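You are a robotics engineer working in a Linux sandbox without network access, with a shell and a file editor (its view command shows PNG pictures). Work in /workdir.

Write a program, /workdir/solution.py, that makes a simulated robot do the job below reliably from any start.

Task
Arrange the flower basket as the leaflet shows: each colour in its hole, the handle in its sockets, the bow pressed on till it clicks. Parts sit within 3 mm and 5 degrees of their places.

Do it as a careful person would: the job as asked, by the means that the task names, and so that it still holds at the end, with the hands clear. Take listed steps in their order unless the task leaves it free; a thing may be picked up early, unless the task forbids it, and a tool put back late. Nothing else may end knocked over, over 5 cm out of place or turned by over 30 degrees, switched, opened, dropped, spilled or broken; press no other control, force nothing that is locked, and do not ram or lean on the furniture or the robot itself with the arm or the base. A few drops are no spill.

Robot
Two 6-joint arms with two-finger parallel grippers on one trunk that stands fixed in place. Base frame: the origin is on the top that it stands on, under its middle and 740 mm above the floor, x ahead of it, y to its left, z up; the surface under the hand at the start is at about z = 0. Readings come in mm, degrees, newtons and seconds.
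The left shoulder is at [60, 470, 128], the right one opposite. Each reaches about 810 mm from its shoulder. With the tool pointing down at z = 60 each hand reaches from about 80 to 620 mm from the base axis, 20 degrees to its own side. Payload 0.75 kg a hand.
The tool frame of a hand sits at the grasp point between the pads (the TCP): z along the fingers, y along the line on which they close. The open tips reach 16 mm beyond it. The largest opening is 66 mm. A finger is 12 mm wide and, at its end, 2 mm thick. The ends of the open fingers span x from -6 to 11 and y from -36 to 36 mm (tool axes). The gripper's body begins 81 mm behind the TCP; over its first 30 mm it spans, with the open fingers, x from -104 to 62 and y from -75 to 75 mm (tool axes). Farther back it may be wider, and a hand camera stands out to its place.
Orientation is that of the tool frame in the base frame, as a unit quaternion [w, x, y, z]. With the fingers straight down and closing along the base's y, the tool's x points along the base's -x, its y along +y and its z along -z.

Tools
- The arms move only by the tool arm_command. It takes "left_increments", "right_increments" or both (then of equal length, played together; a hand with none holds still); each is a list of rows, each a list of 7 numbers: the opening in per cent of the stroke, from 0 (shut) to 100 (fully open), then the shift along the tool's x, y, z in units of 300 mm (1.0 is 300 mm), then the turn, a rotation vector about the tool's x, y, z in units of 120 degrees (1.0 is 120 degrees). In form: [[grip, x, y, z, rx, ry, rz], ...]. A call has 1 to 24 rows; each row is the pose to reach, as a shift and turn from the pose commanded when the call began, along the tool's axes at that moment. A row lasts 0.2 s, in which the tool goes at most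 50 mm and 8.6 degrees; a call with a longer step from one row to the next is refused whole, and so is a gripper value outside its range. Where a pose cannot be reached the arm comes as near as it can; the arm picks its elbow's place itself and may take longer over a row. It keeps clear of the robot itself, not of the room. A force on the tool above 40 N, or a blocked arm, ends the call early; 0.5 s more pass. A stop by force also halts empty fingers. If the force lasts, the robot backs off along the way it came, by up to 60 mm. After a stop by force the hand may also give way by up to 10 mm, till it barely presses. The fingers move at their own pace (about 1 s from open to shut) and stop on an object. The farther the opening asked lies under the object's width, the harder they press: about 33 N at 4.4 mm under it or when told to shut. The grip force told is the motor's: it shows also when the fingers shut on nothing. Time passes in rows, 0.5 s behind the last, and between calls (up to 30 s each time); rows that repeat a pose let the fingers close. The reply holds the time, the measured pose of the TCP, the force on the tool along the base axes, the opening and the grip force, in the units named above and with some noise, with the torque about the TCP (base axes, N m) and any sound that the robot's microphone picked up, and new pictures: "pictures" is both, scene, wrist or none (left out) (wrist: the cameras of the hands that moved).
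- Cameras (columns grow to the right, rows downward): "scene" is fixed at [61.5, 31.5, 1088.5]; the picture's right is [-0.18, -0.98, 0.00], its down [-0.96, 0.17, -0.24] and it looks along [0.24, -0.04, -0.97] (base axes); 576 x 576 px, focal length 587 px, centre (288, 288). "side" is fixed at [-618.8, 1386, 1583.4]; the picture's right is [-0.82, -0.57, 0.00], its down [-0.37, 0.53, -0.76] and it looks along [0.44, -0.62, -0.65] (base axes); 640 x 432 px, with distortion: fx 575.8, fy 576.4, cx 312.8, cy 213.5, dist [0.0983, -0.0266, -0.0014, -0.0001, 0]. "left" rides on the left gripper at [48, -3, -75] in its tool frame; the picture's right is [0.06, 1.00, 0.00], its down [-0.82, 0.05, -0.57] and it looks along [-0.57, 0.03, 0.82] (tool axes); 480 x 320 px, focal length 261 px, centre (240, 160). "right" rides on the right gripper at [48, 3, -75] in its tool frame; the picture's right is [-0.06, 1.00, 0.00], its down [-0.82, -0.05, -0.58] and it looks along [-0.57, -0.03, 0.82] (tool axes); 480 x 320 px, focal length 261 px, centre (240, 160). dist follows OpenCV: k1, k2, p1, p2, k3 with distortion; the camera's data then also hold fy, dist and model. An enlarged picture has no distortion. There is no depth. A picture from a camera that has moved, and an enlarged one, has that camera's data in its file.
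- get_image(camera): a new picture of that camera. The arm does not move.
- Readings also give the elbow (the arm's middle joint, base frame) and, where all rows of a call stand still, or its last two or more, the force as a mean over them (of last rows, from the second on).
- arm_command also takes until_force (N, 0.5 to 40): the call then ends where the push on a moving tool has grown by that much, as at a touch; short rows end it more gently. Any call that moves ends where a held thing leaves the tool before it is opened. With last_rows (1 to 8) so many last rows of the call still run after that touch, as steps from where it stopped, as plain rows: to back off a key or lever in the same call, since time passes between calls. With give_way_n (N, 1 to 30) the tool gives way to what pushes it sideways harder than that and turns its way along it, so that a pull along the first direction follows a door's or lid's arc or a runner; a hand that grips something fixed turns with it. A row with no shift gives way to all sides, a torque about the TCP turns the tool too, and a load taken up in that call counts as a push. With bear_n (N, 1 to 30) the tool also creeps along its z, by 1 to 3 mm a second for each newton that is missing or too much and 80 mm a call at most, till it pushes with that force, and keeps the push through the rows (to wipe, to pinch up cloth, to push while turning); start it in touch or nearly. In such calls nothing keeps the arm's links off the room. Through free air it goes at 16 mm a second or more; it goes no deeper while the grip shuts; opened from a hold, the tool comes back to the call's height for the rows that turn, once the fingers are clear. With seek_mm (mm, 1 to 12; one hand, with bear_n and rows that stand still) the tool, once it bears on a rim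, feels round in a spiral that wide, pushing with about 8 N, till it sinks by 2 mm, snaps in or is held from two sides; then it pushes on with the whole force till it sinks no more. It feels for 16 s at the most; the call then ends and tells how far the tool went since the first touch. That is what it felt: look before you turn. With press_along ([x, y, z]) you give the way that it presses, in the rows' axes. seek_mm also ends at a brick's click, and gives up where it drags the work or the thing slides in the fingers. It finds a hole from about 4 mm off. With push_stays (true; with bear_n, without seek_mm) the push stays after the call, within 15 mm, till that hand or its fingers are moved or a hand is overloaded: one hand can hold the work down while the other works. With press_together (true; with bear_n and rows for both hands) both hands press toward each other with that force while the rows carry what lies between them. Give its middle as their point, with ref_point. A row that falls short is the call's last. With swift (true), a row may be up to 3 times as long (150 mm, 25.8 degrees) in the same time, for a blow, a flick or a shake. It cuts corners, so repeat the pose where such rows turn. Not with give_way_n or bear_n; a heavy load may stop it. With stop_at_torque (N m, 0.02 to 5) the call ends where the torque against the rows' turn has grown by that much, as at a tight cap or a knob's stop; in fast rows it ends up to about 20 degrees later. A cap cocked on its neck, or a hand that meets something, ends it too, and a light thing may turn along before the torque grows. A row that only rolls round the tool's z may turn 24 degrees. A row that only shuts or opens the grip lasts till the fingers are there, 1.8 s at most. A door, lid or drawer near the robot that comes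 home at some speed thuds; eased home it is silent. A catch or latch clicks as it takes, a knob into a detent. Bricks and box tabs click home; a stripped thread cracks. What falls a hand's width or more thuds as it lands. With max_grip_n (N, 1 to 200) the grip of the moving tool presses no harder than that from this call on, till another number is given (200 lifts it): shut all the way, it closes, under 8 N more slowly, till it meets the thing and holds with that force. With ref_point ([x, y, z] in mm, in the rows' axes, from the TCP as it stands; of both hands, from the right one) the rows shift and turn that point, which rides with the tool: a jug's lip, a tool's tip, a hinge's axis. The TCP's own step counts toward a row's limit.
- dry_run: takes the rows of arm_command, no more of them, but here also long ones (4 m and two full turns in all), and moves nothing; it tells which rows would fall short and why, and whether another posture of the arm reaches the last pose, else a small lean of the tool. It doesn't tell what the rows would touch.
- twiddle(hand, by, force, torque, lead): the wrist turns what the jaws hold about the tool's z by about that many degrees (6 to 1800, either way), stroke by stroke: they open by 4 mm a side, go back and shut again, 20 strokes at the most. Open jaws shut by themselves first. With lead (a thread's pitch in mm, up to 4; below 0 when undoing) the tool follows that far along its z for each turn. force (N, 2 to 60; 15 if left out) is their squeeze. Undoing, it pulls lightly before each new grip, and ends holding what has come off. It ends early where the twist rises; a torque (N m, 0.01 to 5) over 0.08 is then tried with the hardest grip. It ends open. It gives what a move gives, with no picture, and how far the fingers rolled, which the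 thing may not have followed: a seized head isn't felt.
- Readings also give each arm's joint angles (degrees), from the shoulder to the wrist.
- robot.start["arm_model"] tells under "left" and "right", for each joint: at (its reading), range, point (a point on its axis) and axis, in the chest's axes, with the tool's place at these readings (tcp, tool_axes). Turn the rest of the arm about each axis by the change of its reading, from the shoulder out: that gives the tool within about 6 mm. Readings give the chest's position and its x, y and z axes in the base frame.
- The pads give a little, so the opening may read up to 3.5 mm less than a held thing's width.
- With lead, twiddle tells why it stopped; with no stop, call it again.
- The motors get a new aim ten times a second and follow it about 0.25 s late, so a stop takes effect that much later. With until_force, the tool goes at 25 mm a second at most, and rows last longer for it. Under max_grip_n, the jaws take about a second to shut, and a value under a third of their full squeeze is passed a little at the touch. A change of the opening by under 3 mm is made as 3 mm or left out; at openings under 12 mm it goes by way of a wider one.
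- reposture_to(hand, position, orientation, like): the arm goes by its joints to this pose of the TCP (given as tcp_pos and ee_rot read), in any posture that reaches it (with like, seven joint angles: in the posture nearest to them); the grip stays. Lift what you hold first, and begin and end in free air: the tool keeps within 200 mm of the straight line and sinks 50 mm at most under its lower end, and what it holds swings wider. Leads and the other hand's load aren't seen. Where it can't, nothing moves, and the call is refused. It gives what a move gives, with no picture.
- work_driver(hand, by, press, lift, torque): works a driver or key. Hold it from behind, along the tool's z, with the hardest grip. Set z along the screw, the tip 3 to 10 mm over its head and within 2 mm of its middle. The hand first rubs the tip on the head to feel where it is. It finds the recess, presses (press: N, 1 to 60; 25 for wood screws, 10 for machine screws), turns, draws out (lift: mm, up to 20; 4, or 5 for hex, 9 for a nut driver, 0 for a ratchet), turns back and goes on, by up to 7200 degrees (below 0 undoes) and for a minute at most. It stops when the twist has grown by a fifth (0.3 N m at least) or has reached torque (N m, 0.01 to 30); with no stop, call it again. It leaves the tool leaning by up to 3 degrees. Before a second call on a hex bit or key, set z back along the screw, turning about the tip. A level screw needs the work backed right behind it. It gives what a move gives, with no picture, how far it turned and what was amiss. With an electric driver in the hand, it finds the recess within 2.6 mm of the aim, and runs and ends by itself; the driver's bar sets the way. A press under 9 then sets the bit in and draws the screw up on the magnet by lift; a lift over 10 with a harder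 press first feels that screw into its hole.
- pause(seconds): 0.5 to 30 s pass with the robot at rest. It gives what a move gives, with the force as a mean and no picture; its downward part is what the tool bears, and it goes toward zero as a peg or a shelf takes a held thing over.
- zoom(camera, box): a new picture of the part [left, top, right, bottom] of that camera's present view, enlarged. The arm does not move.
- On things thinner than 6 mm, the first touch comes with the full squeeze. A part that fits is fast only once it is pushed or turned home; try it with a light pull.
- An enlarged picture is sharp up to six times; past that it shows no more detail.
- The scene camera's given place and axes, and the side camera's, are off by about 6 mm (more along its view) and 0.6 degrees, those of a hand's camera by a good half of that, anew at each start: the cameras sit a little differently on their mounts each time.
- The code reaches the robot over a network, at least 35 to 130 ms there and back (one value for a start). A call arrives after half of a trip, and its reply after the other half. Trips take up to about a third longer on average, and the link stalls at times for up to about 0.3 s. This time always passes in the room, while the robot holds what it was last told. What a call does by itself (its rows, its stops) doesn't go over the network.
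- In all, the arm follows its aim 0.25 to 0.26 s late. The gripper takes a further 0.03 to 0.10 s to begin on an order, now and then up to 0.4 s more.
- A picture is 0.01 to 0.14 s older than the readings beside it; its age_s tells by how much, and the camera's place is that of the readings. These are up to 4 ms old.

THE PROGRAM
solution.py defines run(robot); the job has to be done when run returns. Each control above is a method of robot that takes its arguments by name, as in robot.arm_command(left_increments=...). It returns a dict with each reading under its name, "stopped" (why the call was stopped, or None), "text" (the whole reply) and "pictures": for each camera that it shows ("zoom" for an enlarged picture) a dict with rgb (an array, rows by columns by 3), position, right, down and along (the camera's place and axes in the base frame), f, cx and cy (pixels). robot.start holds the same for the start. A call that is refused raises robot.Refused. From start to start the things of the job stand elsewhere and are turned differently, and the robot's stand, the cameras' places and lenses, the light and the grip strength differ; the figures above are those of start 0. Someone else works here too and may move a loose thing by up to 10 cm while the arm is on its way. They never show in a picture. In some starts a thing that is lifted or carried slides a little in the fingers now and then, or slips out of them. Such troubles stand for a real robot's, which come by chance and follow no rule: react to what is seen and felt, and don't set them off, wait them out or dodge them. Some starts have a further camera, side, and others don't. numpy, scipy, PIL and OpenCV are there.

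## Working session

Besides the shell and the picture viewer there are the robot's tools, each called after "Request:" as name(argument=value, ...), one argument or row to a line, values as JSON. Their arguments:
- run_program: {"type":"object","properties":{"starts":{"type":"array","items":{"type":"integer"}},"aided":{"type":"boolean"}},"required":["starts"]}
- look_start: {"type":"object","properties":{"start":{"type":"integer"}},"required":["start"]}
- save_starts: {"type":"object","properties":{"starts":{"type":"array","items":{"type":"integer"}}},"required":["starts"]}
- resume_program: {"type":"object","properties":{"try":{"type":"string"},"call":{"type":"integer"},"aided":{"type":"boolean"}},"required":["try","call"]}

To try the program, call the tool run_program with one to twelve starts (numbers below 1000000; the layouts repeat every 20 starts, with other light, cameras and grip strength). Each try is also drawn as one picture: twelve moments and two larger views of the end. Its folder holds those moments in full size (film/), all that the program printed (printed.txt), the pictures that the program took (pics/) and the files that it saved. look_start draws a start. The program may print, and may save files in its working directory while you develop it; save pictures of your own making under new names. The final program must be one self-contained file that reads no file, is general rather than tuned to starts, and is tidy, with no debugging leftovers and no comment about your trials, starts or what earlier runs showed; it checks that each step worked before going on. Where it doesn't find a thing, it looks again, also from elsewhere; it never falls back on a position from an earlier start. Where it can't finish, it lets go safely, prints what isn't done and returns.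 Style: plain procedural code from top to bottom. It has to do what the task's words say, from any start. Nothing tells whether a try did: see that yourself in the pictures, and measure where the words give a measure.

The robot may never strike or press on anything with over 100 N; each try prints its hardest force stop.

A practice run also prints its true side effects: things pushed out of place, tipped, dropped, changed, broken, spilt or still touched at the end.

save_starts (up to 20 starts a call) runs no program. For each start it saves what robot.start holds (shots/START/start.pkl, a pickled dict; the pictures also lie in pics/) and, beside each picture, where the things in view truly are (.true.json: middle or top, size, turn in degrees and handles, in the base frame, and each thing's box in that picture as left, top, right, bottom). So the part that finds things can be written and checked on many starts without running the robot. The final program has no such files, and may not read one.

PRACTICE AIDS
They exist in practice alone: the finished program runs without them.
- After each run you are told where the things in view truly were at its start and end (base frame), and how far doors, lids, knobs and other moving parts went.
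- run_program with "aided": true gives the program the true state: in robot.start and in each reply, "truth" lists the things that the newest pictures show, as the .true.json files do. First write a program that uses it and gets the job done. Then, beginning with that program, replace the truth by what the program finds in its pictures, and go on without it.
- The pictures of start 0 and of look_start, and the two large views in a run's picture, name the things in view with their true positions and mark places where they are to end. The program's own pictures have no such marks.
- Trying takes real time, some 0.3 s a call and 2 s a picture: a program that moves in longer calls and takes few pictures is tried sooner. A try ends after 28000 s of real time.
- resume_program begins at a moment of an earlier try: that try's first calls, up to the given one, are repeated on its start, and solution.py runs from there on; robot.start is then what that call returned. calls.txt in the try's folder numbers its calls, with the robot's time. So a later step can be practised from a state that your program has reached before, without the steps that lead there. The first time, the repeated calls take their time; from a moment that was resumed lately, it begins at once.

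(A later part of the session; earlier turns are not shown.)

```bash
cd /workdir && cat src/p4_seeing.py
```

```text
# ---------------------------------------------------------------- seeing the parts

# Each colour as a direction in the plane of tints, its spread in degrees and its least strength.
COLOURS = {'red': (-21, 6, 0.6), 'yellow': (21, 4, 0.6), 'blue': (163, 11, 0.25), 'pink': (-50, 12, 0.09),
           'purple': (-114, 11, 0.2), 'green': (73, 10, 0.25), 'orange': (8, 4, 0.9), 'stem': (64, 13, 0.22),
           'block': (108, 11, 0.17), 'liner': (39, 9, 0.25), 'handle': (12, 7, 0.22), 'cane': (12, 4, 0.66), 'bow': (-32, 7, 0.4)}


def colour_image(cam, colour):
    """The picture, with a fourth channel that tells how much each pixel is of this colour."""
    images = cam.setdefault('images', {})
    if colour not in images:
        for old in [key for key in images if isinstance(key, str)][:-2]:
            del images[old]
        smooth = cv2.GaussianBlur(cam['rgb'].astype(np.float32), (0, 0), 0.8)
        tint = tints(smooth) - STATE['neutral'][cam['name']]
        light = smooth.max(-1)
        if colour == 'white':
            share = np.exp(-(tint[..., 0] / 0.17) ** 2 - (tint[..., 1] / 0.07) ** 2) * np.clip(light / 60 - 1, 0, 1)
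        else:
            hue, spread, least = COLOURS[colour]
            along, across = np.moveaxis(tint @ about(2, hue)[:2, :2], -1, 0)
            width = np.hypot(0.045, along * np.radians(spread))
            share = np.exp(-(across / width) ** 4 / 16) * np.clip(2 * along / least - 1, 0, 1) * np.clip(light / 14 - 1, 0, 1)
        images[colour] = np.dstack([smooth + 0.5, 255 * share * (finger_mask(cam) == 0)]).astype(np.uint8)
    return images[colour]


def colours_at(cam, colour, uv):
    return sample(colour_image(cam, colour), uv) * np.float32([1, 1, 1, 1 / 255])


def silhouette(points, eye):
    """Where outline points appear from the eye, their outward normals, and which of them count."""
    points = np.asarray(points)
    sight = unit(points[:, :3] - eye[..., None, :])
    across = np.cross(points[:, 3:6], sight)
    normals = unit(across)
    facing, crease = (normals * points[:, 7:]).sum(-1), norm(points[:, 7:]) > 1.0001
    normals *= np.where(crease & (facing < 0), -1, 1)[..., None]
    counts = np.where(crease, abs(facing) >= 1, facing >= 0.6 * norm(np.cross(sight, points[:, 7:])))
    return points[:, :3] + points[:, 6:7] * normals, normals, counts & (norm(across) > 0.12)


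def edge_strength(inside, just_inside, just_outside, outside):
    return inside[..., 3] * (1 - 0.7 * outside[..., 3]) * norm(just_inside[..., :3] - just_outside[..., :3])


def behind_head(points, eye):
    sight = unit(eye[..., None, :] - points)
    return norm(points + sight * np.maximum(-(points * sight).sum(-1, keepdims=True), 0)) < 10.5


def match(name, views, p, R, width=2.0, parts=2):
    """How well the pictures show the thing, or the first parts of its outline, at each of these poses: from 0 to 1."""
    if len(p) > 3000:
        return np.r_[match(name, views, p[:3000], R[:3000], width, parts), match(name, views, p[3000:], R[3000:], width, parts)]
    scores = []
    for colour, _, points in SHAPE[name]['outline'][:parts]:
        found, sought = np.zeros(len(p)), np.zeros(len(p))
        for cam in views:
            some = in_picture(cam, project(cam, p), -60) | (len(views) < 4)
            if not some.any():
                continue
            eyes = np.einsum('nij,ni->nj', R[some], cam['p'] - p[some])
            P, N, counts = silhouette(points, eyes)
            uv = project(cam, p[some, None] + np.stack([P - width * N, P + width * N]) @ np.swapaxes(R[some], 1, 2))
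            inside, outside = colours_at(cam, colour, uv)
            counts &= in_picture(cam, uv[0]) & (sample(finger_mask(cam), uv[0]) == 0)
            if colour == 'stem':
                sunk = (R[some, 2, 2:] > 0.95) & (p[some, 2:] + P[..., 2] < 38 + 25 * (abs(p[some, 1:2]) < 100))
                counts &= ~behind_head(P, eyes) & ~sunk
            found[some] += (np.minimum(edge_strength(inside, inside, outside, outside) / 30, 1) * counts).sum(1)
            sought[some] += counts.sum(1)
        scores.append(found / (sought + 0.3 * min(len(points), 50)) + 0.02)
    return scores[0] ** 0.65 * scores[-1] ** 0.35


def edge_offsets(cam, colour, P, N, reach):
    """How far along its normal each outline point finds an edge of this colour, and how surely."""
    pixel = np.median(norm(P - cam['p'])) / cam['f']
    step = max(pixel / 2, reach / 16)
    near, far = max(1, round(1.2 * pixel / step)), max(2, round(max(2.2 * pixel, 0.7) / step))
    count = int(np.ceil(max(reach, 1.5 * pixel) / step)) + 1
    offsets = np.arange(-count - far, count + far + 1) * step
    profile = colours_at(cam, colour, project(cam, P[:, None] + offsets[:, None] * N[:, None]))
    parts = [profile[:, far + k:len(offsets) - far + k] for k in (-far, -near, near, far)]
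    offsets = offsets[far:-far]
    strength = edge_strength(*parts)
    contrast = norm(parts[1][..., :3] - parts[2][..., :3])
    peaks = (contrast[:, 1:-1] >= contrast[:, :-2]) & (contrast[:, 1:-1] >= contrast[:, 2:])
    best = 1 + (strength[:, 1:-1] * peaks * np.exp(-(offsets[1:-1] / (count * step)) ** 2)).argmax(1)
    each = np.arange(len(P))
    a, b, c = contrast[each, best - 1], contrast[each, best], contrast[each, best + 1]
    shift = np.clip((c - a) / np.maximum(2 * (2 * b - a - c), 1e-3), -0.5, 0.5)
    return offsets[best] + shift * step, np.minimum(strength[each, best] / 10, 1) * peaks[each, best - 1], pixel


def unhidden(name, cam, p, R):
    """The outline's parts, with only the points that this camera can see."""
    solids = obstacles(but=[name]) + [solid for arm in ARMS if arm != cam['name'] for solid in arm_solids(arm, cam['arms'][arm])]
    if name == 'basket':
        solids += placed(SHAPE[name]['solids'][:-1], p, R)
    if name == 'handle':
        solids += [(middle, axes, half, radius - 1.2) for middle, axes, half, radius in placed(SHAPE[name]['solids'], p, R)]
    parts = []
    for colour, rough, points in SHAPE[name]['outline']:
        P, _, counts = silhouette(points, (cam['p'] - p) @ R)
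        if colour == 'stem':
            counts &= ~behind_head(P, (cam['p'] - p) @ R)
        P = p + P @ R.T
        uv = project(cam, P)
        seen = counts & in_picture(cam, uv, 3) & (sample(finger_mask(cam), uv) == 0)
        seen[seen] = in_sight(cam['p'], P[seen], solids) > 0
        parts.append((colour, rough, np.asarray(points)[seen]))
    return parts


def fit_outline(name, views, p, R, doubt, reaches=(3, 2, 1.2, 0.8, 0.8), axes=np.eye(3), start=None):
    """Fits a thing, thought to be at this pose give or take doubt (mm, degrees), to its edges in the views.

    In each view the outline may be a little swollen or shrunk, and the camera a little out of place.
    Returns the pose, the share of its outline that each view confirms, and the pose's covariance.
    """
    both = np.kron(np.eye(2), axes)
    prior = both @ np.diag(1 / np.r_[doubt[:3], np.radians(doubt[3:])] ** 2) @ both.T
    p0, R0 = p, R
    p, R = start or (p, R)
    outlines = [unhidden(name, cam, p, R) for cam in views]
    swell = np.zeros((len(views), 2))
    for reach in reaches:
        H, g, shares = prior.copy(), prior @ np.r_[p0 - p, np.radians(turn_of(R0 @ R.T))], []
        for i, cam in enumerate(views):
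            M, found = np.zeros((7, 7)), []
            for k, (colour, rough, points) in enumerate(outlines[i]):
                if len(points):
                    P, N, _ = silhouette(points, (cam['p'] - p) @ R)
                    P, N = P @ R.T, N @ R.T
                    offset, sure, pixel = edge_offsets(cam, colour, p + P + swell[i, k] * N, N, reach + 1.5 * rough)
                    error = np.hypot(0.4 * pixel, rough)
                    weight = sure / (1 + (offset / (1.5 * error + 0.7 * max(reach - 0.8, 0.2))) ** 2) ** 2 / (1.5 * error) ** 2
                    rows = np.column_stack([N, np.cross(P, N), offset + swell[i, k], np.ones(len(P))])
                    S = rows.T * weight @ rows
                    swell[i, k] = np.clip(S[7, 6] / (S[7, 7] + 1 / 0.3 ** 2), -0.7, 0.7)
                    M += S[:7, :7] - np.outer(S[7, :7], S[7, :7]) / (S[7, 7] + 1 / 0.3 ** 2)
                    found += list(sure * (abs(offset) < 2 * error + 0.4))
            M -= M[:, :3] @ np.linalg.solve(M[:3, :3] + np.eye(3) / cam.get('doubt', 0.4) ** 2, M[:3])
            H, g = H + M[:6, :6], g + M[:6, 6]
            shares.append(np.sum(found) / max(len(found), 12))
        step = np.linalg.solve(H, g)
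        p, R = p + step[:3], turn(np.degrees(step[3:])) @ R
    return p, R, np.array(shares), np.linalg.inv(H)


def floor_height(p):
    return BOARD_Z * np.all(abs(p[..., :2]) < BOARD_HALF, -1)


def spots_of(cam, colour, height, size):
    """Places, this high above the floor, round which the picture shows a patch of the colour."""
    xs, ys = np.arange(-380, 300, 3.0), np.arange(-540, 540, 3.0)
    P = np.stack([*np.meshgrid(xs, ys, indexing='ij'), np.zeros((len(xs), len(ys)))], -1)
    P[..., 2] = floor_height(P) + height
    uv = project(cam, P)
    share = colours_at(cam, colour, uv)[..., 3] * in_picture(cam, uv)
    kernel = disk(size / 3).astype(np.float32)
    share = cv2.filter2D(share.astype(np.float32), -1, kernel / kernel.sum())
    P = P[(share > 0.35) & (share > 0.85 * cv2.dilate(share, disk(9)))]
    return P[in_sight(cam['p'], P, placed(SHAPE['leaflet']['solids'], *where('leaflet'))) > -2] if 'leaflet' in THING else P


def leading(scores, p, count, apart, each):
    """The best few of each of the best groups of places."""
    scores, chosen = scores.copy(), []
    for _ in range(count):
        if len(scores) and scores.max() > 0.1:
            alike = np.nonzero(norm(p - p[scores.argmax()]) < apart)[0]
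            chosen += list(alike[np.argsort(-scores[alike])[:each]])
            scores[alike] = 0
    return np.array(chosen, int)


def crossed(places, turns):
    return np.repeat(places, len(turns), 0), np.tile(turns, (len(places), 1, 1))


def joined(poses):
    return np.vstack([p for p, _ in poses]), np.vstack([R for _, R in poses])


def fitted(name):
    return name in THING and THING[name]['fitted']


def hole_mouths():
    block = [THING['block']['p'] + THING['block']['R'] @ [x, y, 0] for x, y in HOLES.values() if fitted('block')]
    return np.array(RACK_HOLES + block)


def likelihood(name, p, R):
    """How likely a loose thing is to rest in each of these poses."""
    if name not in HOLES:
        return np.ones(len(p))
    tips = p - STEM[name] * R[..., 2]
    in_hole = (norm((tips + HOLE_DEPTH * R[..., 2])[:, None] - hole_mouths()).min(1) < 4) & (R[:, 2, 2] > 0.99)
    stems = p[:, None] - np.array([0.4, 0.6, 0.8, 0.97])[:, None] * STEM[name] * R[:, None, :, 2]
    solids = FLOOR + obstacles(but=[name])
    head, stem = clearance(p[:, None], 11.0, solids, 8.0), clearance(stems, 2.5, solids, 8.0)
    lying = np.exp(-((p[:, 2] - floor_height(p) - 11) / 3) ** 2 - ((tips[:, 2] - floor_height(tips) - 2.5) / 3.5) ** 2)
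    leaning = np.exp(-(head / np.where(head < 0, 7, 12)) ** 2 - (stem / np.where(stem < 0, 7, 12)) ** 2)
    return np.where(in_hole, 1.0, 0.3 + 0.45 * leaning + 0.25 * lying * (np.minimum(head, stem) > -4))


def untried(name, p):
    """Less than 1 near the places where a search put the thing and a closer look did not find it."""
    return 0.6 ** (norm(p[:, None] - np.reshape(STATE['guessed'].get(name, []), (-1, 3))) < 35).sum(1)


def flower_guesses(name, views, first):
    """Poses in the holes, and with the head wherever the pictures show a ball of its colour."""
    heads = [np.zeros((0, 3))]
    for cam in views[:first]:
        spots = spots_of(cam, name, 11, 13)
        spots = spots[leading(match(name, [cam], *crossed(spots, np.eye(3)[None]), 2.5, 1), spots, 12 if name == 'white' else 4, 8, 2)]
        sight = (cam['p'] - spots) / (cam['p'] - spots)[:, 2:]
        heads += [spots + rise * sight for rise in range(0, 130, 6)]
    heads = np.vstack(heads)
    scores = match(name, views, *crossed(heads, np.eye(3)[None]), 2.5, 1) * (1 + 0.15 * (heads[:, 2] < 19)) * untried(name, heads)
    ways = np.array(ball([0, 0, 0], 0, 900))[:, 3:6]
    count = (8 if name == 'white' else 5) * (1 if first else 3)
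    lying = crossed(heads[leading(scores, heads, count, 9, 1)], tool_axes(ways, [0.6, 0.64, 0.48]))
    standing = crossed(hole_mouths() + (STEM[name] - HOLE_DEPTH) * Z, np.eye(3)[None])
    return joined([lying, standing])


def level_guesses(name, cam):
    """The few poses that suit a picture best if the thing lies level. The handle does so on its side."""
    colour, height, size = {'block': ('block', 36, 44), 'basket': ('liner', LINER_Z - BOARD_Z, 56), 'bow': ('bow', 8, 7),
                            'handle': ('cane', 5, 4)}[name]
    if name == 'block' and fitted(name):
        height += LINER_Z - BOARD_Z - BLOCK_RISE + 1
    spots = spots_of(cam, colour, height, size) - 8 * Z * (name == 'bow')
    turns = about(2, np.arange(0, 360, 4.0)) @ about(1, 90.0) if name == 'handle' else about(2, np.arange(-90, 90, 4.0))
    p, R = crossed(spots[::len(spots) // 800 + 1], turns)
    best = leading(match(name, [cam], p, R), p, 4, 15, 8)
    return p[best], R[best]


def fallen_guesses(name, cam):
    """Poses that suit a picture if the part has fallen, and lies rolled over or on top of something."""
    middle, rolls, pitches = {'block': (0, range(-30, 31, 10), (-9, 0, 9)), 'bow': (8, range(0, 180, 30), range(-40, 41, 20)),
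                              'handle': (-30, range(-30, 31, 10), (-10, 0, 10))}[name]
    tips = np.array([about(0, pitch) @ about(1, roll) for roll in rolls for pitch in pitches])
    p, R = level_guesses(name, cam)
    p, R = np.repeat(p + middle * R[..., 2], len(tips), 0), (R[:, None] @ tips).reshape(-1, 3, 3)
    p -= middle * R[..., 2]
    best = leading(match(name, [cam], p, R), p, 3, 15, 6)
    sight = (cam['p'] - p[best]) / (cam['p'] - p[best])[:, 2:]
    return joined([(p[best] + rise * sight, R[best]) for rise in range(0, 130, 5)])


def guesses(name, views, first):
    """Poses in which a thing usually is. The first of the views suggest them."""
    if name in HOLES:
        return flower_guesses(name, views, first)
    if name == 'leaflet':
        places = np.array([[x, y, 0.0] for x in range(140, 240, 3) for y in range(-180, 181, 4)])
        return crossed(places, about(2, np.arange(-6, 6.1, 1.5)))
    if name == 'handle':
        R = about(1, np.arange(-9, 9.1, 0.5))
        return STAND + LEG * R[..., 2], R
    return joined([level_guesses(name, cam) for cam in views[:first]])


def looseness(name, fallen=False):
    """How far, in millimetres and degrees, a thing that rests may lie from a guess."""
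    kinds = {'leaflet': [3, 3, 0.1, 0.1, 0.1, 1], 'handle': [3, 1, 1, 0.5, 1.5, 0.5], 'basket': [3, 3, 0.1, 0.1, 0.1, 2],
             'block': [3, 3, 0.7, 1, 1, 3], 'bow': [3, 3, 2, 6, 6, 5]}
    if fallen:
        kinds = {'handle': [3, 3, 3, 2.5, 2.5, 2], 'block': [3, 3, 3, 4, 4, 2], 'bow': [2, 2, 3, 10, 10, 8]}
    return np.array(kinds.get(name, [2.5, 2.5, 2, 6, 6, 6]))


def climb(name, views, p, R, loose, prior, spreads):
    """Betters the best of these poses by random steps. Returns the best score and its pose."""
    random = np.random.default_rng(0)
    scores = match(name, views, p, R, 2.5) * prior(p, R)
    for spread in spreads:
        top = np.repeat(np.r_[np.argsort(-scores)[:5], leading(scores, p, 4, 12, 1)], 50)
        jitter = random.normal(0, spread, (len(top), 6)) * loose * (np.arange(len(top)) % 50 > 0)[:, None]
        p, R = p[top] + jitter[:, :3], turn(jitter[:, 3:]) @ R[top]
        scores = match(name, views, p, R, 1.4 + min(spread, 1.1)) * prior(p, R)
    k = scores.argmax()
    return scores[k], p[k], R[k]


def best_guess(name, views, first=None, fallen=False):
    """How well the pictures show a loose thing at best, and at which pose."""
    poses = [fallen_guesses(name, cam) for cam in views[:first]] if fallen else [guesses(name, views, first)]
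    known = [where(name)] if name in THING else []
    p, R = joined(poses + [(place, axes[None]) for place, axes in known + ([goal_of(name)] if fitted(ANCHOR.get(name)) else [])])
    if not len(p):
        return 0.0, None, None
    spreads = (1.2, 1.0, 0.8) * fallen + (0.8, 0.6, 0.4, 0.25)
    return climb(name, views, p, R, looseness(name, fallen), lambda p, R: likelihood(name, p, R) * untried(name, p), spreads)


def confirmed(name, views, p, R, if_hidden=True):
    """True if the pictures show the thing at this pose. A flower in its hole may lean to any side."""
    views = [cam for cam in views if sum(len(points) for _, _, points in unhidden(name, cam, p, R)) >= 15]
    leans = name in HOLES and R[2, 2] > 0.95
    doubt, reaches = ([2.5, 2.5, 0.5, 2, 2, 0.5], (4, 2.5, 1.5, 1)) if leans else ([1, 1, 0.5, 0.5, 0.5, 0.5], (1.5, 1, 1))
    return fit_outline(name, views, p, R, doubt, reaches)[2].max() > (0.35 if leans else 0.6) if views else if_hidden


def right_way_up(views, p, R):
    """The bow has nearly the same outline upside down. Returns the pose that has its socket where the pictures show it."""
    spokes = about(2, np.arange(0, 360, 45.0))[..., 0] @ R.T
    votes = 0.0
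    for cam, (height, side) in itertools.product(views, ((0, -1), (14, 1))):
        end = p + height * R[:, 2]
        facing = side * unit(cam['p'] - end) @ R[:, 2]
        middle, ring = colours_at(cam, 'bow', project(cam, np.array([end + 1.2 * spokes, end + 5 * spokes])))
        if facing > 0.4 and np.median(ring[:, 3]) > 0.3:
            votes += side * facing * (1 if middle[:, 0].min() < 0.8 * np.median(ring[:, 0]) else -1)
    return (p + 16 * R[:, 2], R @ about(1, 180.0)) if votes > 0 else (p, R)


def on_anchor(cam, name):
    """The camera, shifted across its view till the thing stands where it is known to be."""
    p, R = where(name)
    doubt = [0.5, 0.5, 0.1, 0.01, 0.01, 0.01]
    seen, _, share, spread = fit_outline(name, [dict(cam, doubt=0.05)], p, R, doubt, (1.3, 1, 0.8, 0.8), cam['R'])
    if share[0] < 0.6 or norm(p - seen) > 1.5:
        return dict(cam, doubt=0.6)
    moved = dict(cam, p=cam['p'] + p - seen, doubt=np.clip(1.5 * np.sqrt(np.trace(spread[:3, :3])), 0.2, 0.6))
    return dict(moved, tool=(cam['tool'][0] + p - seen, cam['tool'][1])) if 'tool' in cam else moved


def extent(name, p, R):
    """Points that span a thing."""
    spheres = as_spheres(SHAPE[name]['solids'])
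    points = p + np.vstack([spheres[:, :3] + spheres[:, 3:] * way for way in (X, Y, Z, -X, -Y, -Z)]) @ R.T
    return points[ConvexHull(points).vertices]
```

Request:
run_program(
  starts=[10,13,16,18,19,1,3,5],
  aided=true,
)

```text
start 10: the program ran to its end; ended at 2296 s after 1506 calls; force stops 0; side effects: none; picture: runs/033_start10/film.png
truly, at the start (base frame, mm): stem block middle [290.0, 251.0, 24.0], turned 111.0 degrees; red bud bunch middle [371.0, 298.0, 14.0], turned 178.0 degrees; yellow bud bunch middle [488.0, -219.0, 12.0], turned -102.0 degrees; blue bud bunch middle [435.0, -394.0, 12.0], turned -144.0 degrees; pink bud bunch middle [379.0, 187.0, 14.0], turned -11.0 degrees; white bud bunch middle [421.0, 225.0, 61.0], turned -90.0 degrees; purple bud bunch middle [421.0, -270.0, 61.0], turned -90.0 degrees; green bud bunch middle [419.0, 334.0, 61.0], turned -90.0 degrees; orange bud bunch middle [421.0, -160.0, 61.0], turned -90.0 degrees; basket handle middle [310.0, -245.0, 97.0], turned -90.0 degrees; ribbon bow middle [199.0, -237.0, 14.0], turned -162.0 degrees; cane flower basket middle [345.0, 5.0, 32.0], turned -90.0 degrees; grey parts board middle [345.0, 5.0, 19.0], turned -90.0 degrees; basket leaflet middle [630.0, 5.0, 133.0], turned -90.0 degrees
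truly, at the end (base frame, mm): stem block middle [345.0, 6.0, 46.0], turned 90.0 degrees; red bud bunch middle [329.0, 53.0, 73.0], turned -14.0 degrees; yellow bud bunch middle [329.0, 22.0, 73.0], turned 25.0 degrees; blue bud bunch middle [330.0, -11.0, 73.0], turned 55.0 degrees; pink bud bunch middle [330.0, -43.0, 73.0], turned -155.0 degrees; white bud bunch middle [359.0, 53.0, 87.0], turned -74.0 degrees; purple bud bunch middle [361.0, 23.0, 87.0], turned 116.0 degrees; green bud bunch middle [362.0, -9.0, 87.0], turned -73.0 degrees; orange bud bunch middle [362.0, -42.0, 87.0], turned -28.0 degrees; basket handle middle [310.0, -245.0, 97.0], turned -90.0 degrees; ribbon bow middle [199.0, -237.0, 14.0], turned -162.0 degrees
Trying again: the red slipped out of the fingers
Trying again: the yellow slipped out of the fingers
Trying again: the blue slipped out of the fingers
Trying again: the pink slipped out of the fingers
Trying again: the white slipped out of the fingers
Trying again: the purple slipped out of the fingers
Trying again: the green slipped out of the fingers
Trying again: the orange slipped out of the fingers
The basket is arranged.

start 13: the program ran to its end; ended at 2615 s after 1723 calls; force stops 0; side effects: none; picture: runs/033_start13/film.png
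truly, at the start (base frame, mm): stem block middle [282.0, 334.0, 24.0], turned -122.0 degrees; red bud bunch middle [302.0, 179.0, 14.0], turned 161.0 degrees; yellow bud bunch middle [459.0, -398.0, 10.0], turned 24.0 degrees; blue bud bunch middle [298.0, -369.0, 14.0], turned 92.0 degrees; pink bud bunch middle [483.0, 53.0, 11.0], turned 99.0 degrees; white bud bunch middle [421.0, 225.0, 61.0], turned -90.0 degrees; purple bud bunch middle [421.0, -270.0, 61.0], turned -90.0 degrees; green bud bunch middle [419.0, 334.0, 61.0], turned -90.0 degrees; orange bud bunch middle [421.0, -160.0, 61.0], turned -90.0 degrees; basket handle middle [310.0, -245.0, 97.0], turned -90.0 degrees; ribbon bow middle [234.0, -278.0, 14.0], turned 110.0 degrees; cane flower basket middle [345.0, 5.0, 32.0], turned -90.0 degrees; grey parts board middle [345.0, 5.0, 19.0], turned -90.0 degrees; basket leaflet middle [630.0, 5.0, 133.0], turned -90.0 degrees
truly, at the end (base frame, mm): stem block middle [345.0, 5.0, 46.0], turned -90.0 degrees; red bud bunch middle [328.0, 53.0, 73.0], turned -34.0 degrees; yellow bud bunch middle [328.0, 20.0, 73.0], turned -125.0 degrees; blue bud bunch middle [329.0, -11.0, 73.0], turned 5.0 degrees; pink bud bunch middle [328.0, -44.0, 73.0], turned -15.0 degrees; white bud bunch middle [362.0, 53.0, 87.0], turned -175.0 degrees; purple bud bunch middle [360.0, 22.0, 87.0], turned -94.0 degrees; green bud bunch middle [342.0, 558.0, 8.0], turned -170.0 degrees; orange bud bunch middle [362.0, -44.0, 87.0], turned 76.0 degrees; basket handle middle [310.0, -245.0, 97.0], turned -90.0 degrees; ribbon bow middle [234.0, -278.0, 14.0], turned 110.0 degrees
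Trying again: the block has shifted in the fingers
Trying again: the red slipped out of the fingers
Trying again: the yellow slipped out of the fingers
Trying again: the blue slipped out of the fingers
Trying again: the orange slipped out of the fingers
Trying again: the purple slipped out of the fingers
Trying again: the pink slipped out of the fingers
Trying again: the white slipped out of the fingers
Trying again: the green cannot be fitted as it is held
Trying again: the green slipped out of the fingers
Trying again: the green was not found
Trying again: the green was not found
Trying again: the green was not found
Trying again: the green was not found
GIVEN UP green
The basket is arranged.

start 16: the program ran to its end; ended at 2083 s after 1401 calls; force stops 0; side effects: none; picture: runs/033_start16/film.png
truly, at the start (base frame, mm): stem block middle [278.0, 133.0, 24.0], turned 98.0 degrees; red bud bunch middle [303.0, 316.0, 14.0], turned -64.0 degrees; yellow bud bunch middle [454.0, -425.0, 13.0], turned 145.0 degrees; blue bud bunch middle [464.0, -307.0, 14.0], turned 153.0 degrees; pink bud bunch middle [334.0, -175.0, 14.0], turned -87.0 degrees; white bud bunch middle [421.0, 175.0, 61.0], turned -90.0 degrees; purple bud bunch middle [421.0, -320.0, 61.0], turned -90.0 degrees; green bud bunch middle [419.0, 284.0, 61.0], turned -90.0 degrees; orange bud bunch middle [421.0, -210.0, 61.0], turned -90.0 degrees; basket handle middle [310.0, -295.0, 97.0], turned -90.0 degrees; ribbon bow middle [237.0, -321.0, 14.0], turned 149.0 degrees; cane flower basket middle [345.0, -45.0, 32.0], turned -90.0 degrees; grey parts board middle [345.0, -45.0, 19.0], turned -90.0 degrees
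truly, at the end (base frame, mm): stem block middle [345.0, -45.0, 46.0], turned -90.0 degrees; red bud bunch middle [330.0, 4.0, 73.0], turned -20.0 degrees; yellow bud bunch middle [328.0, -28.0, 73.0], turned -5.0 degrees; blue bud bunch middle [330.0, -61.0, 73.0], turned 166.0 degrees; pink bud bunch middle [328.0, -92.0, 73.0], turned 174.0 degrees; white bud bunch middle [363.0, 4.0, 87.0], turned 148.0 degrees; purple bud bunch middle [362.0, -30.0, 87.0], turned 155.0 degrees; green bud bunch middle [363.0, -61.0, 87.0], turned 135.0 degrees; orange bud bunch middle [361.0, -91.0, 87.0], turned 144.0 degrees; basket handle middle [310.0, -295.0, 97.0], turned -90.0 degrees; ribbon bow middle [237.0, -321.0, 14.0], turned 149.0 degrees
Trying again: the red slipped out of the fingers
Trying again: the yellow slipped out of the fingers
Trying again: the purple slipped out of the fingers
Trying again: the orange slipped out of the fingers
Trying again: the blue slipped out of the fingers
Trying again: the pink slipped out of the fingers
Trying again: the white slipped out of the fingers
Trying again: the green slipped out of the fingers
The basket is arranged.

start 18: the program ran to its end; ended at 2148 s after 1453 calls; force stops 0; side effects: none; picture: runs/033_start18/film.png
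truly, at the start (base frame, mm): stem block middle [280.0, 300.0, 24.0], turned 164.0 degrees; red bud bunch middle [472.0, 322.0, 14.0], turned -139.0 degrees; yellow bud bunch middle [470.0, -366.0, 14.0], turned -15.0 degrees; blue bud bunch middle [457.0, -215.0, 14.0], turned 7.0 degrees; pink bud bunch middle [412.0, 132.0, 14.0], turned 94.0 degrees; white bud bunch middle [421.0, 225.0, 61.0], turned -90.0 degrees; purple bud bunch middle [421.0, -270.0, 61.0], turned -90.0 degrees; green bud bunch middle [419.0, 334.0, 61.0], turned -90.0 degrees; orange bud bunch middle [421.0, -160.0, 61.0], turned -90.0 degrees; basket handle middle [310.0, -245.0, 97.0], turned -90.0 degrees; ribbon bow middle [136.0, -177.0, 8.0], turned -20.0 degrees; cane flower basket middle [345.0, 5.0, 32.0], turned -90.0 degrees; grey parts board middle [345.0, 5.0, 19.0], turned -90.0 degrees; basket leaflet middle [618.0, 49.0, 133.0], turned -91.0 degrees
truly, at the end (base frame, mm): stem block middle [345.0, 5.0, 46.0], turned 89.0 degrees; red bud bunch middle [330.0, 52.0, 73.0], turned -16.0 degrees; yellow bud bunch middle [329.0, 20.0, 73.0], turned 85.0 degrees; blue bud bunch middle [329.0, -10.0, 73.0], turned 24.0 degrees; pink bud bunch middle [328.0, -44.0, 73.0], turned -166.0 degrees; white bud bunch middle [363.0, 52.0, 87.0], turned -148.0 degrees; purple bud bunch middle [363.0, 21.0, 87.0], turned -68.0 degrees; green bud bunch middle [361.0, -12.0, 87.0], turned -148.0 degrees; orange bud bunch middle [360.0, -43.0, 87.0], turned 176.0 degrees; basket handle middle [321.0, -245.0, 97.0], turned -90.0 degrees; ribbon bow middle [58.0, -198.0, 8.0], turned -125.0 degrees
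Trying again: the red slipped out of the fingers
Trying again: the yellow slipped out of the fingers
Trying again: the blue slipped out of the fingers
Trying again: the pink slipped out of the fingers
Trying again: the white slipped out of the fingers
Trying again: the purple slipped out of the fingers
Trying again: the green slipped out of the fingers
Trying again: the orange slipped out of the fingers
The basket is arranged.

start 19: the program ran to its end; ended at 2279 s after 1546 calls; force stops 0; side effects: none; picture: runs/033_start19/film.png
truly, at the start (base frame, mm): stem block middle [282.0, 169.0, 24.0], turned 89.0 degrees; red bud bunch middle [522.0, 323.0, 10.0], turned -14.0 degrees; yellow bud bunch middle [349.0, -396.0, 14.0], turned 143.0 degrees; blue bud bunch middle [373.0, -443.0, 14.0], turned -167.0 degrees; pink bud bunch middle [462.0, -75.0, 14.0], turned -32.0 degrees; white bud bunch middle [421.0, 125.0, 61.0], turned -90.0 degrees; purple bud bunch middle [421.0, -370.0, 61.0], turned -90.0 degrees; green bud bunch middle [419.0, 234.0, 61.0], turned -90.0 degrees; orange bud bunch middle [421.0, -260.0, 61.0], turned -90.0 degrees; basket handle middle [310.0, -345.0, 97.0], turned -90.0 degrees; ribbon bow middle [224.0, -388.0, 14.0], turned -146.0 degrees; cane flower basket middle [345.0, -95.0, 32.0], turned -90.0 degrees; grey parts board middle [345.0, -95.0, 19.0], turned -90.0 degrees
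truly, at the end (base frame, mm): stem block middle [345.0, -95.0, 46.0], turned -90.0 degrees; red bud bunch middle [329.0, -48.0, 73.0], turned -67.0 degrees; yellow bud bunch middle [330.0, -79.0, 73.0], turned 125.0 degrees; blue bud bunch middle [330.0, -111.0, 73.0], turned -25.0 degrees; pink bud bunch middle [329.0, -142.0, 73.0], turned 45.0 degrees; white bud bunch middle [360.0, -47.0, 87.0], turned -150.0 degrees; purple bud bunch middle [361.0, -81.0, 87.0], turned -26.0 degrees; green bud bunch middle [362.0, -112.0, 87.0], turned -45.0 degrees; orange bud bunch middle [227.0, -233.0, 14.0], turned 8.0 degrees; basket handle middle [310.0, -346.0, 97.0], turned -90.0 degrees; ribbon bow middle [224.0, -388.0, 14.0], turned -146.0 degrees; grey parts board middle [345.0, -95.0, 19.0], turned -90.0 degrees; cane flower basket middle [345.0, -95.0, 32.0], turned -90.0 degrees; basket leaflet middle [622.0, -88.0, 133.0], turned -90.0 degrees
Trying again: the red slipped out of the fingers
Trying again: the purple slipped out of the fingers
Trying again: the yellow slipped out of the fingers
Trying again: the blue slipped out of the fingers
Trying again: the pink slipped out of the fingers
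Trying again: the white slipped out of the fingers
Trying again: the green slipped out of the fingers
Trying again: the green did not go in
Trying again: the orange slipped out of the fingers
Trying again: the right arm found no free way
Trying again: the right arm found no free way
Trying again: the right arm found no free way
Trying again: the right arm found no free way
Trying again: the right arm found no free way
Trying again: the right arm found no free way
Trying again: the right arm found no free way
Stopped: there were too many tries at the orange
While withdrawing: the right arm found no free way
While withdrawing: the right arm found no free way
Not done: orange

start 1: the program ran to its end; ended at 2452 s after 1495 calls; force stops 0; side effects: none; picture: runs/033_start1/film.png
truly, at the start (base frame, mm): stem block middle [302.0, 318.0, 24.0], turned 151.0 degrees; red bud bunch middle [478.0, 331.0, 13.0], turned 87.0 degrees; yellow bud bunch middle [386.0, -316.0, 14.0], turned -11.0 degrees; blue bud bunch middle [444.0, -363.0, 14.0], turned -75.0 degrees; pink bud bunch middle [463.0, 191.0, 14.0], turned 137.0 degrees; white bud bunch middle [421.0, 225.0, 61.0], turned -90.0 degrees; purple bud bunch middle [421.0, -270.0, 61.0], turned -90.0 degrees; green bud bunch middle [419.0, 334.0, 61.0], turned -90.0 degrees; orange bud bunch middle [421.0, -160.0, 61.0], turned -90.0 degrees; basket handle middle [310.0, -245.0, 97.0], turned -90.0 degrees; ribbon bow middle [251.0, -274.0, 14.0], turned 46.0 degrees; cane flower basket middle [345.0, 5.0, 32.0], turned -90.0 degrees; grey parts board middle [345.0, 5.0, 19.0], turned -90.0 degrees; basket leaflet middle [622.0, 24.0, 133.0], turned -88.0 degrees
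truly, at the end (base frame, mm): stem block middle [345.0, 5.0, 46.0], turned 90.0 degrees; red bud bunch middle [331.0, 53.0, 73.0], turned -104.0 degrees; yellow bud bunch middle [330.0, 21.0, 73.0], turned 176.0 degrees; blue bud bunch middle [394.0, -282.0, 33.0], turned -107.0 degrees; pink bud bunch middle [329.0, -44.0, 73.0], turned 25.0 degrees; white bud bunch middle [360.0, 52.0, 87.0], turned -167.0 degrees; purple bud bunch middle [361.0, 20.0, 87.0], turned 53.0 degrees; green bud bunch middle [361.0, -10.0, 87.0], turned 165.0 degrees; orange bud bunch middle [362.0, -44.0, 87.0], turned -154.0 degrees; basket handle middle [310.0, -245.0, 97.0], turned -90.0 degrees; ribbon bow middle [251.0, -274.0, 14.0], turned 46.0 degrees
Trying again: the red slipped out of the fingers
Trying again: the yellow slipped out of the fingers
Trying again: the blue slipped out of the fingers
Trying again: the right arm found no free way
Trying again: the right arm found no free way
Trying again: the right arm found no free way
Trying again: the right arm found no free way
Trying again: the right arm found no free way
GIVEN UP blue
Trying again: the pink slipped out of the fingers
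Trying again: the white slipped out of the fingers
Trying again: the purple slipped out of the fingers
Trying again: the green slipped out of the fingers
Trying again: the orange slipped out of the fingers
The basket is arranged.

start 3: the program ran to its end; ended at 2971 s after 1782 calls; force stops 0; side effects: none; picture: runs/033_start3/film.png
truly, at the start (base frame, mm): stem block middle [292.0, 291.0, 24.0], turned 4.0 degrees; red bud bunch middle [499.0, 228.0, 12.0], turned -118.0 degrees; yellow bud bunch middle [345.0, -400.0, 12.0], turned 148.0 degrees; blue bud bunch middle [345.0, -328.0, 14.0], turned -179.0 degrees; pink bud bunch middle [435.0, 118.0, 14.0], turned -105.0 degrees; white bud bunch middle [421.0, 225.0, 61.0], turned -90.0 degrees; purple bud bunch middle [421.0, -270.0, 61.0], turned -90.0 degrees; green bud bunch middle [419.0, 334.0, 61.0], turned -90.0 degrees; orange bud bunch middle [421.0, -160.0, 61.0], turned -90.0 degrees; basket handle middle [310.0, -245.0, 97.0], turned -90.0 degrees; ribbon bow middle [260.0, -204.0, 14.0], turned -163.0 degrees; cane flower basket middle [345.0, 5.0, 32.0], turned -90.0 degrees; grey parts board middle [345.0, 5.0, 19.0], turned -90.0 degrees; basket leaflet middle [614.0, -103.0, 133.0], turned -89.0 degrees
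truly, at the end (base frame, mm): stem block middle [345.0, 5.0, 46.0], turned -90.0 degrees; red bud bunch middle [329.0, 52.0, 73.0], turned -43.0 degrees; yellow bud bunch middle [329.0, 21.0, 73.0], turned 54.0 degrees; blue bud bunch middle [329.0, -11.0, 73.0], turned 54.0 degrees; pink bud bunch middle [329.0, -43.0, 73.0], turned -97.0 degrees; white bud bunch middle [361.0, 54.0, 87.0], turned 85.0 degrees; purple bud bunch middle [360.0, 19.0, 87.0], turned -131.0 degrees; green bud bunch middle [361.0, -12.0, 87.0], turned -125.0 degrees; orange bud bunch middle [390.0, -123.0, 31.0], turned -128.0 degrees; basket handle middle [299.0, -246.0, 97.0], turned -90.0 degrees; ribbon bow middle [260.0, -204.0, 14.0], turned -163.0 degrees
Trying again: the red slipped out of the fingers
Trying again: the red is not where it was
Trying again: the yellow slipped out of the fingers
Trying again: the blue slipped out of the fingers
Trying again: the pink slipped out of the fingers
Trying again: the white slipped out of the fingers
Trying again: the purple slipped out of the fingers
Trying again: the green slipped out of the fingers
Trying again: the orange slipped out of the fingers
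Trying again: the orange was not found
Trying again: the orange was not found
Trying again: the orange was not found
Trying again: the orange was not found
Trying again: the orange was not found
GIVEN UP orange
The basket is arranged.

start 5: the program ran to its end; ended at 2167 s after 1441 calls; force stops 0; side effects: none; picture: runs/033_start5/film.png
truly, at the start (base frame, mm): stem block middle [276.0, 278.0, 24.0], turned 142.0 degrees; red bud bunch middle [453.0, 404.0, 12.0], turned -19.0 degrees; yellow bud bunch middle [357.0, -305.0, 14.0], turned 119.0 degrees; blue bud bunch middle [497.0, -358.0, 12.0], turned -44.0 degrees; pink bud bunch middle [459.0, 115.0, 14.0], turned -51.0 degrees; white bud bunch middle [421.0, 225.0, 61.0], turned -90.0 degrees; purple bud bunch middle [421.0, -270.0, 61.0], turned -90.0 degrees; green bud bunch middle [419.0, 334.0, 61.0], turned -90.0 degrees; orange bud bunch middle [421.0, -160.0, 61.0], turned -90.0 degrees; basket handle middle [310.0, -245.0, 97.0], turned -90.0 degrees; ribbon bow middle [97.0, -146.0, 8.0], turned -106.0 degrees; cane flower basket middle [345.0, 5.0, 32.0], turned -90.0 degrees; grey parts board middle [345.0, 5.0, 19.0], turned -90.0 degrees; basket leaflet middle [620.0, 10.0, 133.0], turned -93.0 degrees
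truly, at the end (base frame, mm): stem block middle [344.0, 6.0, 46.0], turned 90.0 degrees; red bud bunch middle [329.0, 54.0, 73.0], turned -24.0 degrees; yellow bud bunch middle [328.0, 22.0, 73.0], turned 136.0 degrees; blue bud bunch middle [328.0, -10.0, 73.0], turned 54.0 degrees; pink bud bunch middle [329.0, -43.0, 73.0], turned -174.0 degrees; white bud bunch middle [359.0, 53.0, 87.0], turned -172.0 degrees; purple bud bunch middle [362.0, 22.0, 87.0], turned -64.0 degrees; green bud bunch middle [360.0, -9.0, 87.0], turned 176.0 degrees; orange bud bunch middle [361.0, -41.0, 87.0], turned 155.0 degrees; basket handle middle [310.0, -245.0, 97.0], turned -90.0 degrees; ribbon bow middle [97.0, -146.0, 8.0], turned -106.0 degrees
Trying again: the red slipped out of the fingers
Trying again: the purple slipped out of the fingers
Trying again: the yellow slipped out of the fingers
Trying again: the blue slipped out of the fingers
Trying again: the pink slipped out of the fingers
Trying again: the white slipped out of the fingers
Trying again: the green slipped out of the fingers
Trying again: the orange slipped out of the fingers
The basket is arranged.
```

```bash
cd /workdir; rm -rf runs/*/pics; cat lg; grep -n "" runs/033_start19/log.txt | grep -A60 "DROP orange" | cut -c1-230 | head -90
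```

```text
#!/bin/bash
# lg RUN [pattern]
cat runs/$1*/log.txt | grep -v 'survey\|text: taken' | grep -E "${2:-.}" | cut -c1-${3:-230}
756:[1434 2038s] DROP orange [  74.63 -159.77  147.5 ]
757:[1435 2039s] TROUBLE the orange slipped out of the fingers
758:[1435 2039s] travel right 16 1
759:[1442 2043s] missing orange False
760:[1442 2043s] travel left 16 1
761:[1444 2048s] travel left 16 1
762:[1446 2050s] travel left 16 1
763:[1448 2052s] travel left 16 1
764:[1450 2055s] travel left 16 1
765:[1452 2060s] travel left 16 1
766:[1454 2063s] travel left 16 1
767:[1456 2066s] travel left 16 1
768:[1458 2070s] travel left 16 1
769:[1460 2073s] travel left 16 1
770:[1462 2076s] travel left 16 1
771:[1464 2080s] travel left 16 2
772:[1466 2082s] travel left 16 1
773:[1467 2086s] travel right 16 1
774:[1469 2090s] travel right 16 1
775:[1471 2092s] travel right 16 1
776:[1473 2094s] travel right 16 1
777:[1475 2097s] travel right 16 1
778:[1477 2102s] travel right 16 1
779:[1479 2104s] travel right 16 1
780:[1481 2108s] travel right 16 1
781:[1483 2112s] travel right 16 1
782:[1485 2115s] travel right 16 1
783:[1487 2118s] travel right 16 1
784:[1489 2121s] travel right 16 2
785:[1491 2124s] travel right 16 1
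786:[1492 2128s] find orange 0.53 [ 166.51 -158.76   14.05] [-0.68  0.01 -0.73]
787:[1493 2128s] TRUE orange ([536.0, -254.0, 44.0], -139.0, 142) [ 166.5 -158.8   14. ] 137
788:[1493 2128s] CHECKPOINT orange real 3020s
789:[1494 2128s] travel right 16 1
790:[1497 2140s] refit orange score 0.53 shares [0.77 0.92] p [ 167.24 -158.63   12.99] z [-0.63  0.01 -0.78] moved [ 0.73  0.13 -1.06] 4.17
791:[1497 2140s] sits orange [ 151.32 -110.49 -112.05] [  -2.14 -141.29   -0.03]
792:[1497 2140s] plan orange -14.42 right [2.5 0.  8. ] [ 0.87 -0.    0.5 ] False
793:[1498 2148s] travel right 16 2
794:[1502 2154s] refit orange score 0.57 shares [0.92 0.55 0.87] p [ 168.55 -159.23   12.8 ] z [-0.64  0.01 -0.77] moved [ 1.32 -0.6  -0.19] 0.92
795:[1509 2160s] home_in 1 [ 0.3   0.12 -0.12] [-0.64 -0.54 -0.27]
796:[1510 2161s] width 20.1
797:[1513 2164s] load orange shares [1.] in hand [ 1.94 -0.15  6.86] change [-0.22  0.01 -0.12] [-0.18 -0.05  0.32]
798:[1513 2164s] lay orange [-115.   -180.     18.72] [-0.   -0.99  0.11]
799:[1513 2164s] travel right 16 2
800:[1518 2179s] home_in 0 [-0.12  0.14  0.28] [ 0.05 -0.12  0.1 ]
801:[1522 2183s] travel right 16 2
802:[1525 2186s] refit orange score 0.44 shares [0.98 0.  ] p [-114.86 -178.95   18.01] z [ 0.   -0.99  0.11] moved [ 0.28  0.92 -0.99] 0.4
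803:[1525 2186s] plan orange -7.49 right [2.5 0.  8. ] [-0.82 -0.   -0.57] True
804:[1526 2190s] travel right 4 3
805:[1532 2232s] refit orange score 0.57 shares [0.98 0.95 0.  ] p [-114.05 -178.97   17.15] z [ 0.01 -0.99  0.1 ] moved [ 0.81 -0.03 -0.86] 0.63
806:[1538 2238s] home_in 0 [ 0.52 -0.08  1.01] [-1.08  0.71  0.09]
807:[1539 2240s] width 19.8
808:[1542 2243s] load orange shares [0.98] in hand [ 2.94 -0.43  8.4 ] change [-0.29  0.14 -0.07] [ 0.77  0.2  -1.16]
809:[1542 2243s] bring orange -2.09
810:[1542 2243s] TROUBLE the right arm found no free way
811:[1542 2243s] TROUBLE the right arm found no free way
812:[1542 2243s] TROUBLE the right arm found no free way
813:[1542 2243s] TROUBLE the right arm found no free way
814:[1542 2243s] TROUBLE the right arm found no free way
815:[1542 2243s] TROUBLE the right arm found no free way
816:[1542 2243s] TROUBLE the right arm found no free way
```

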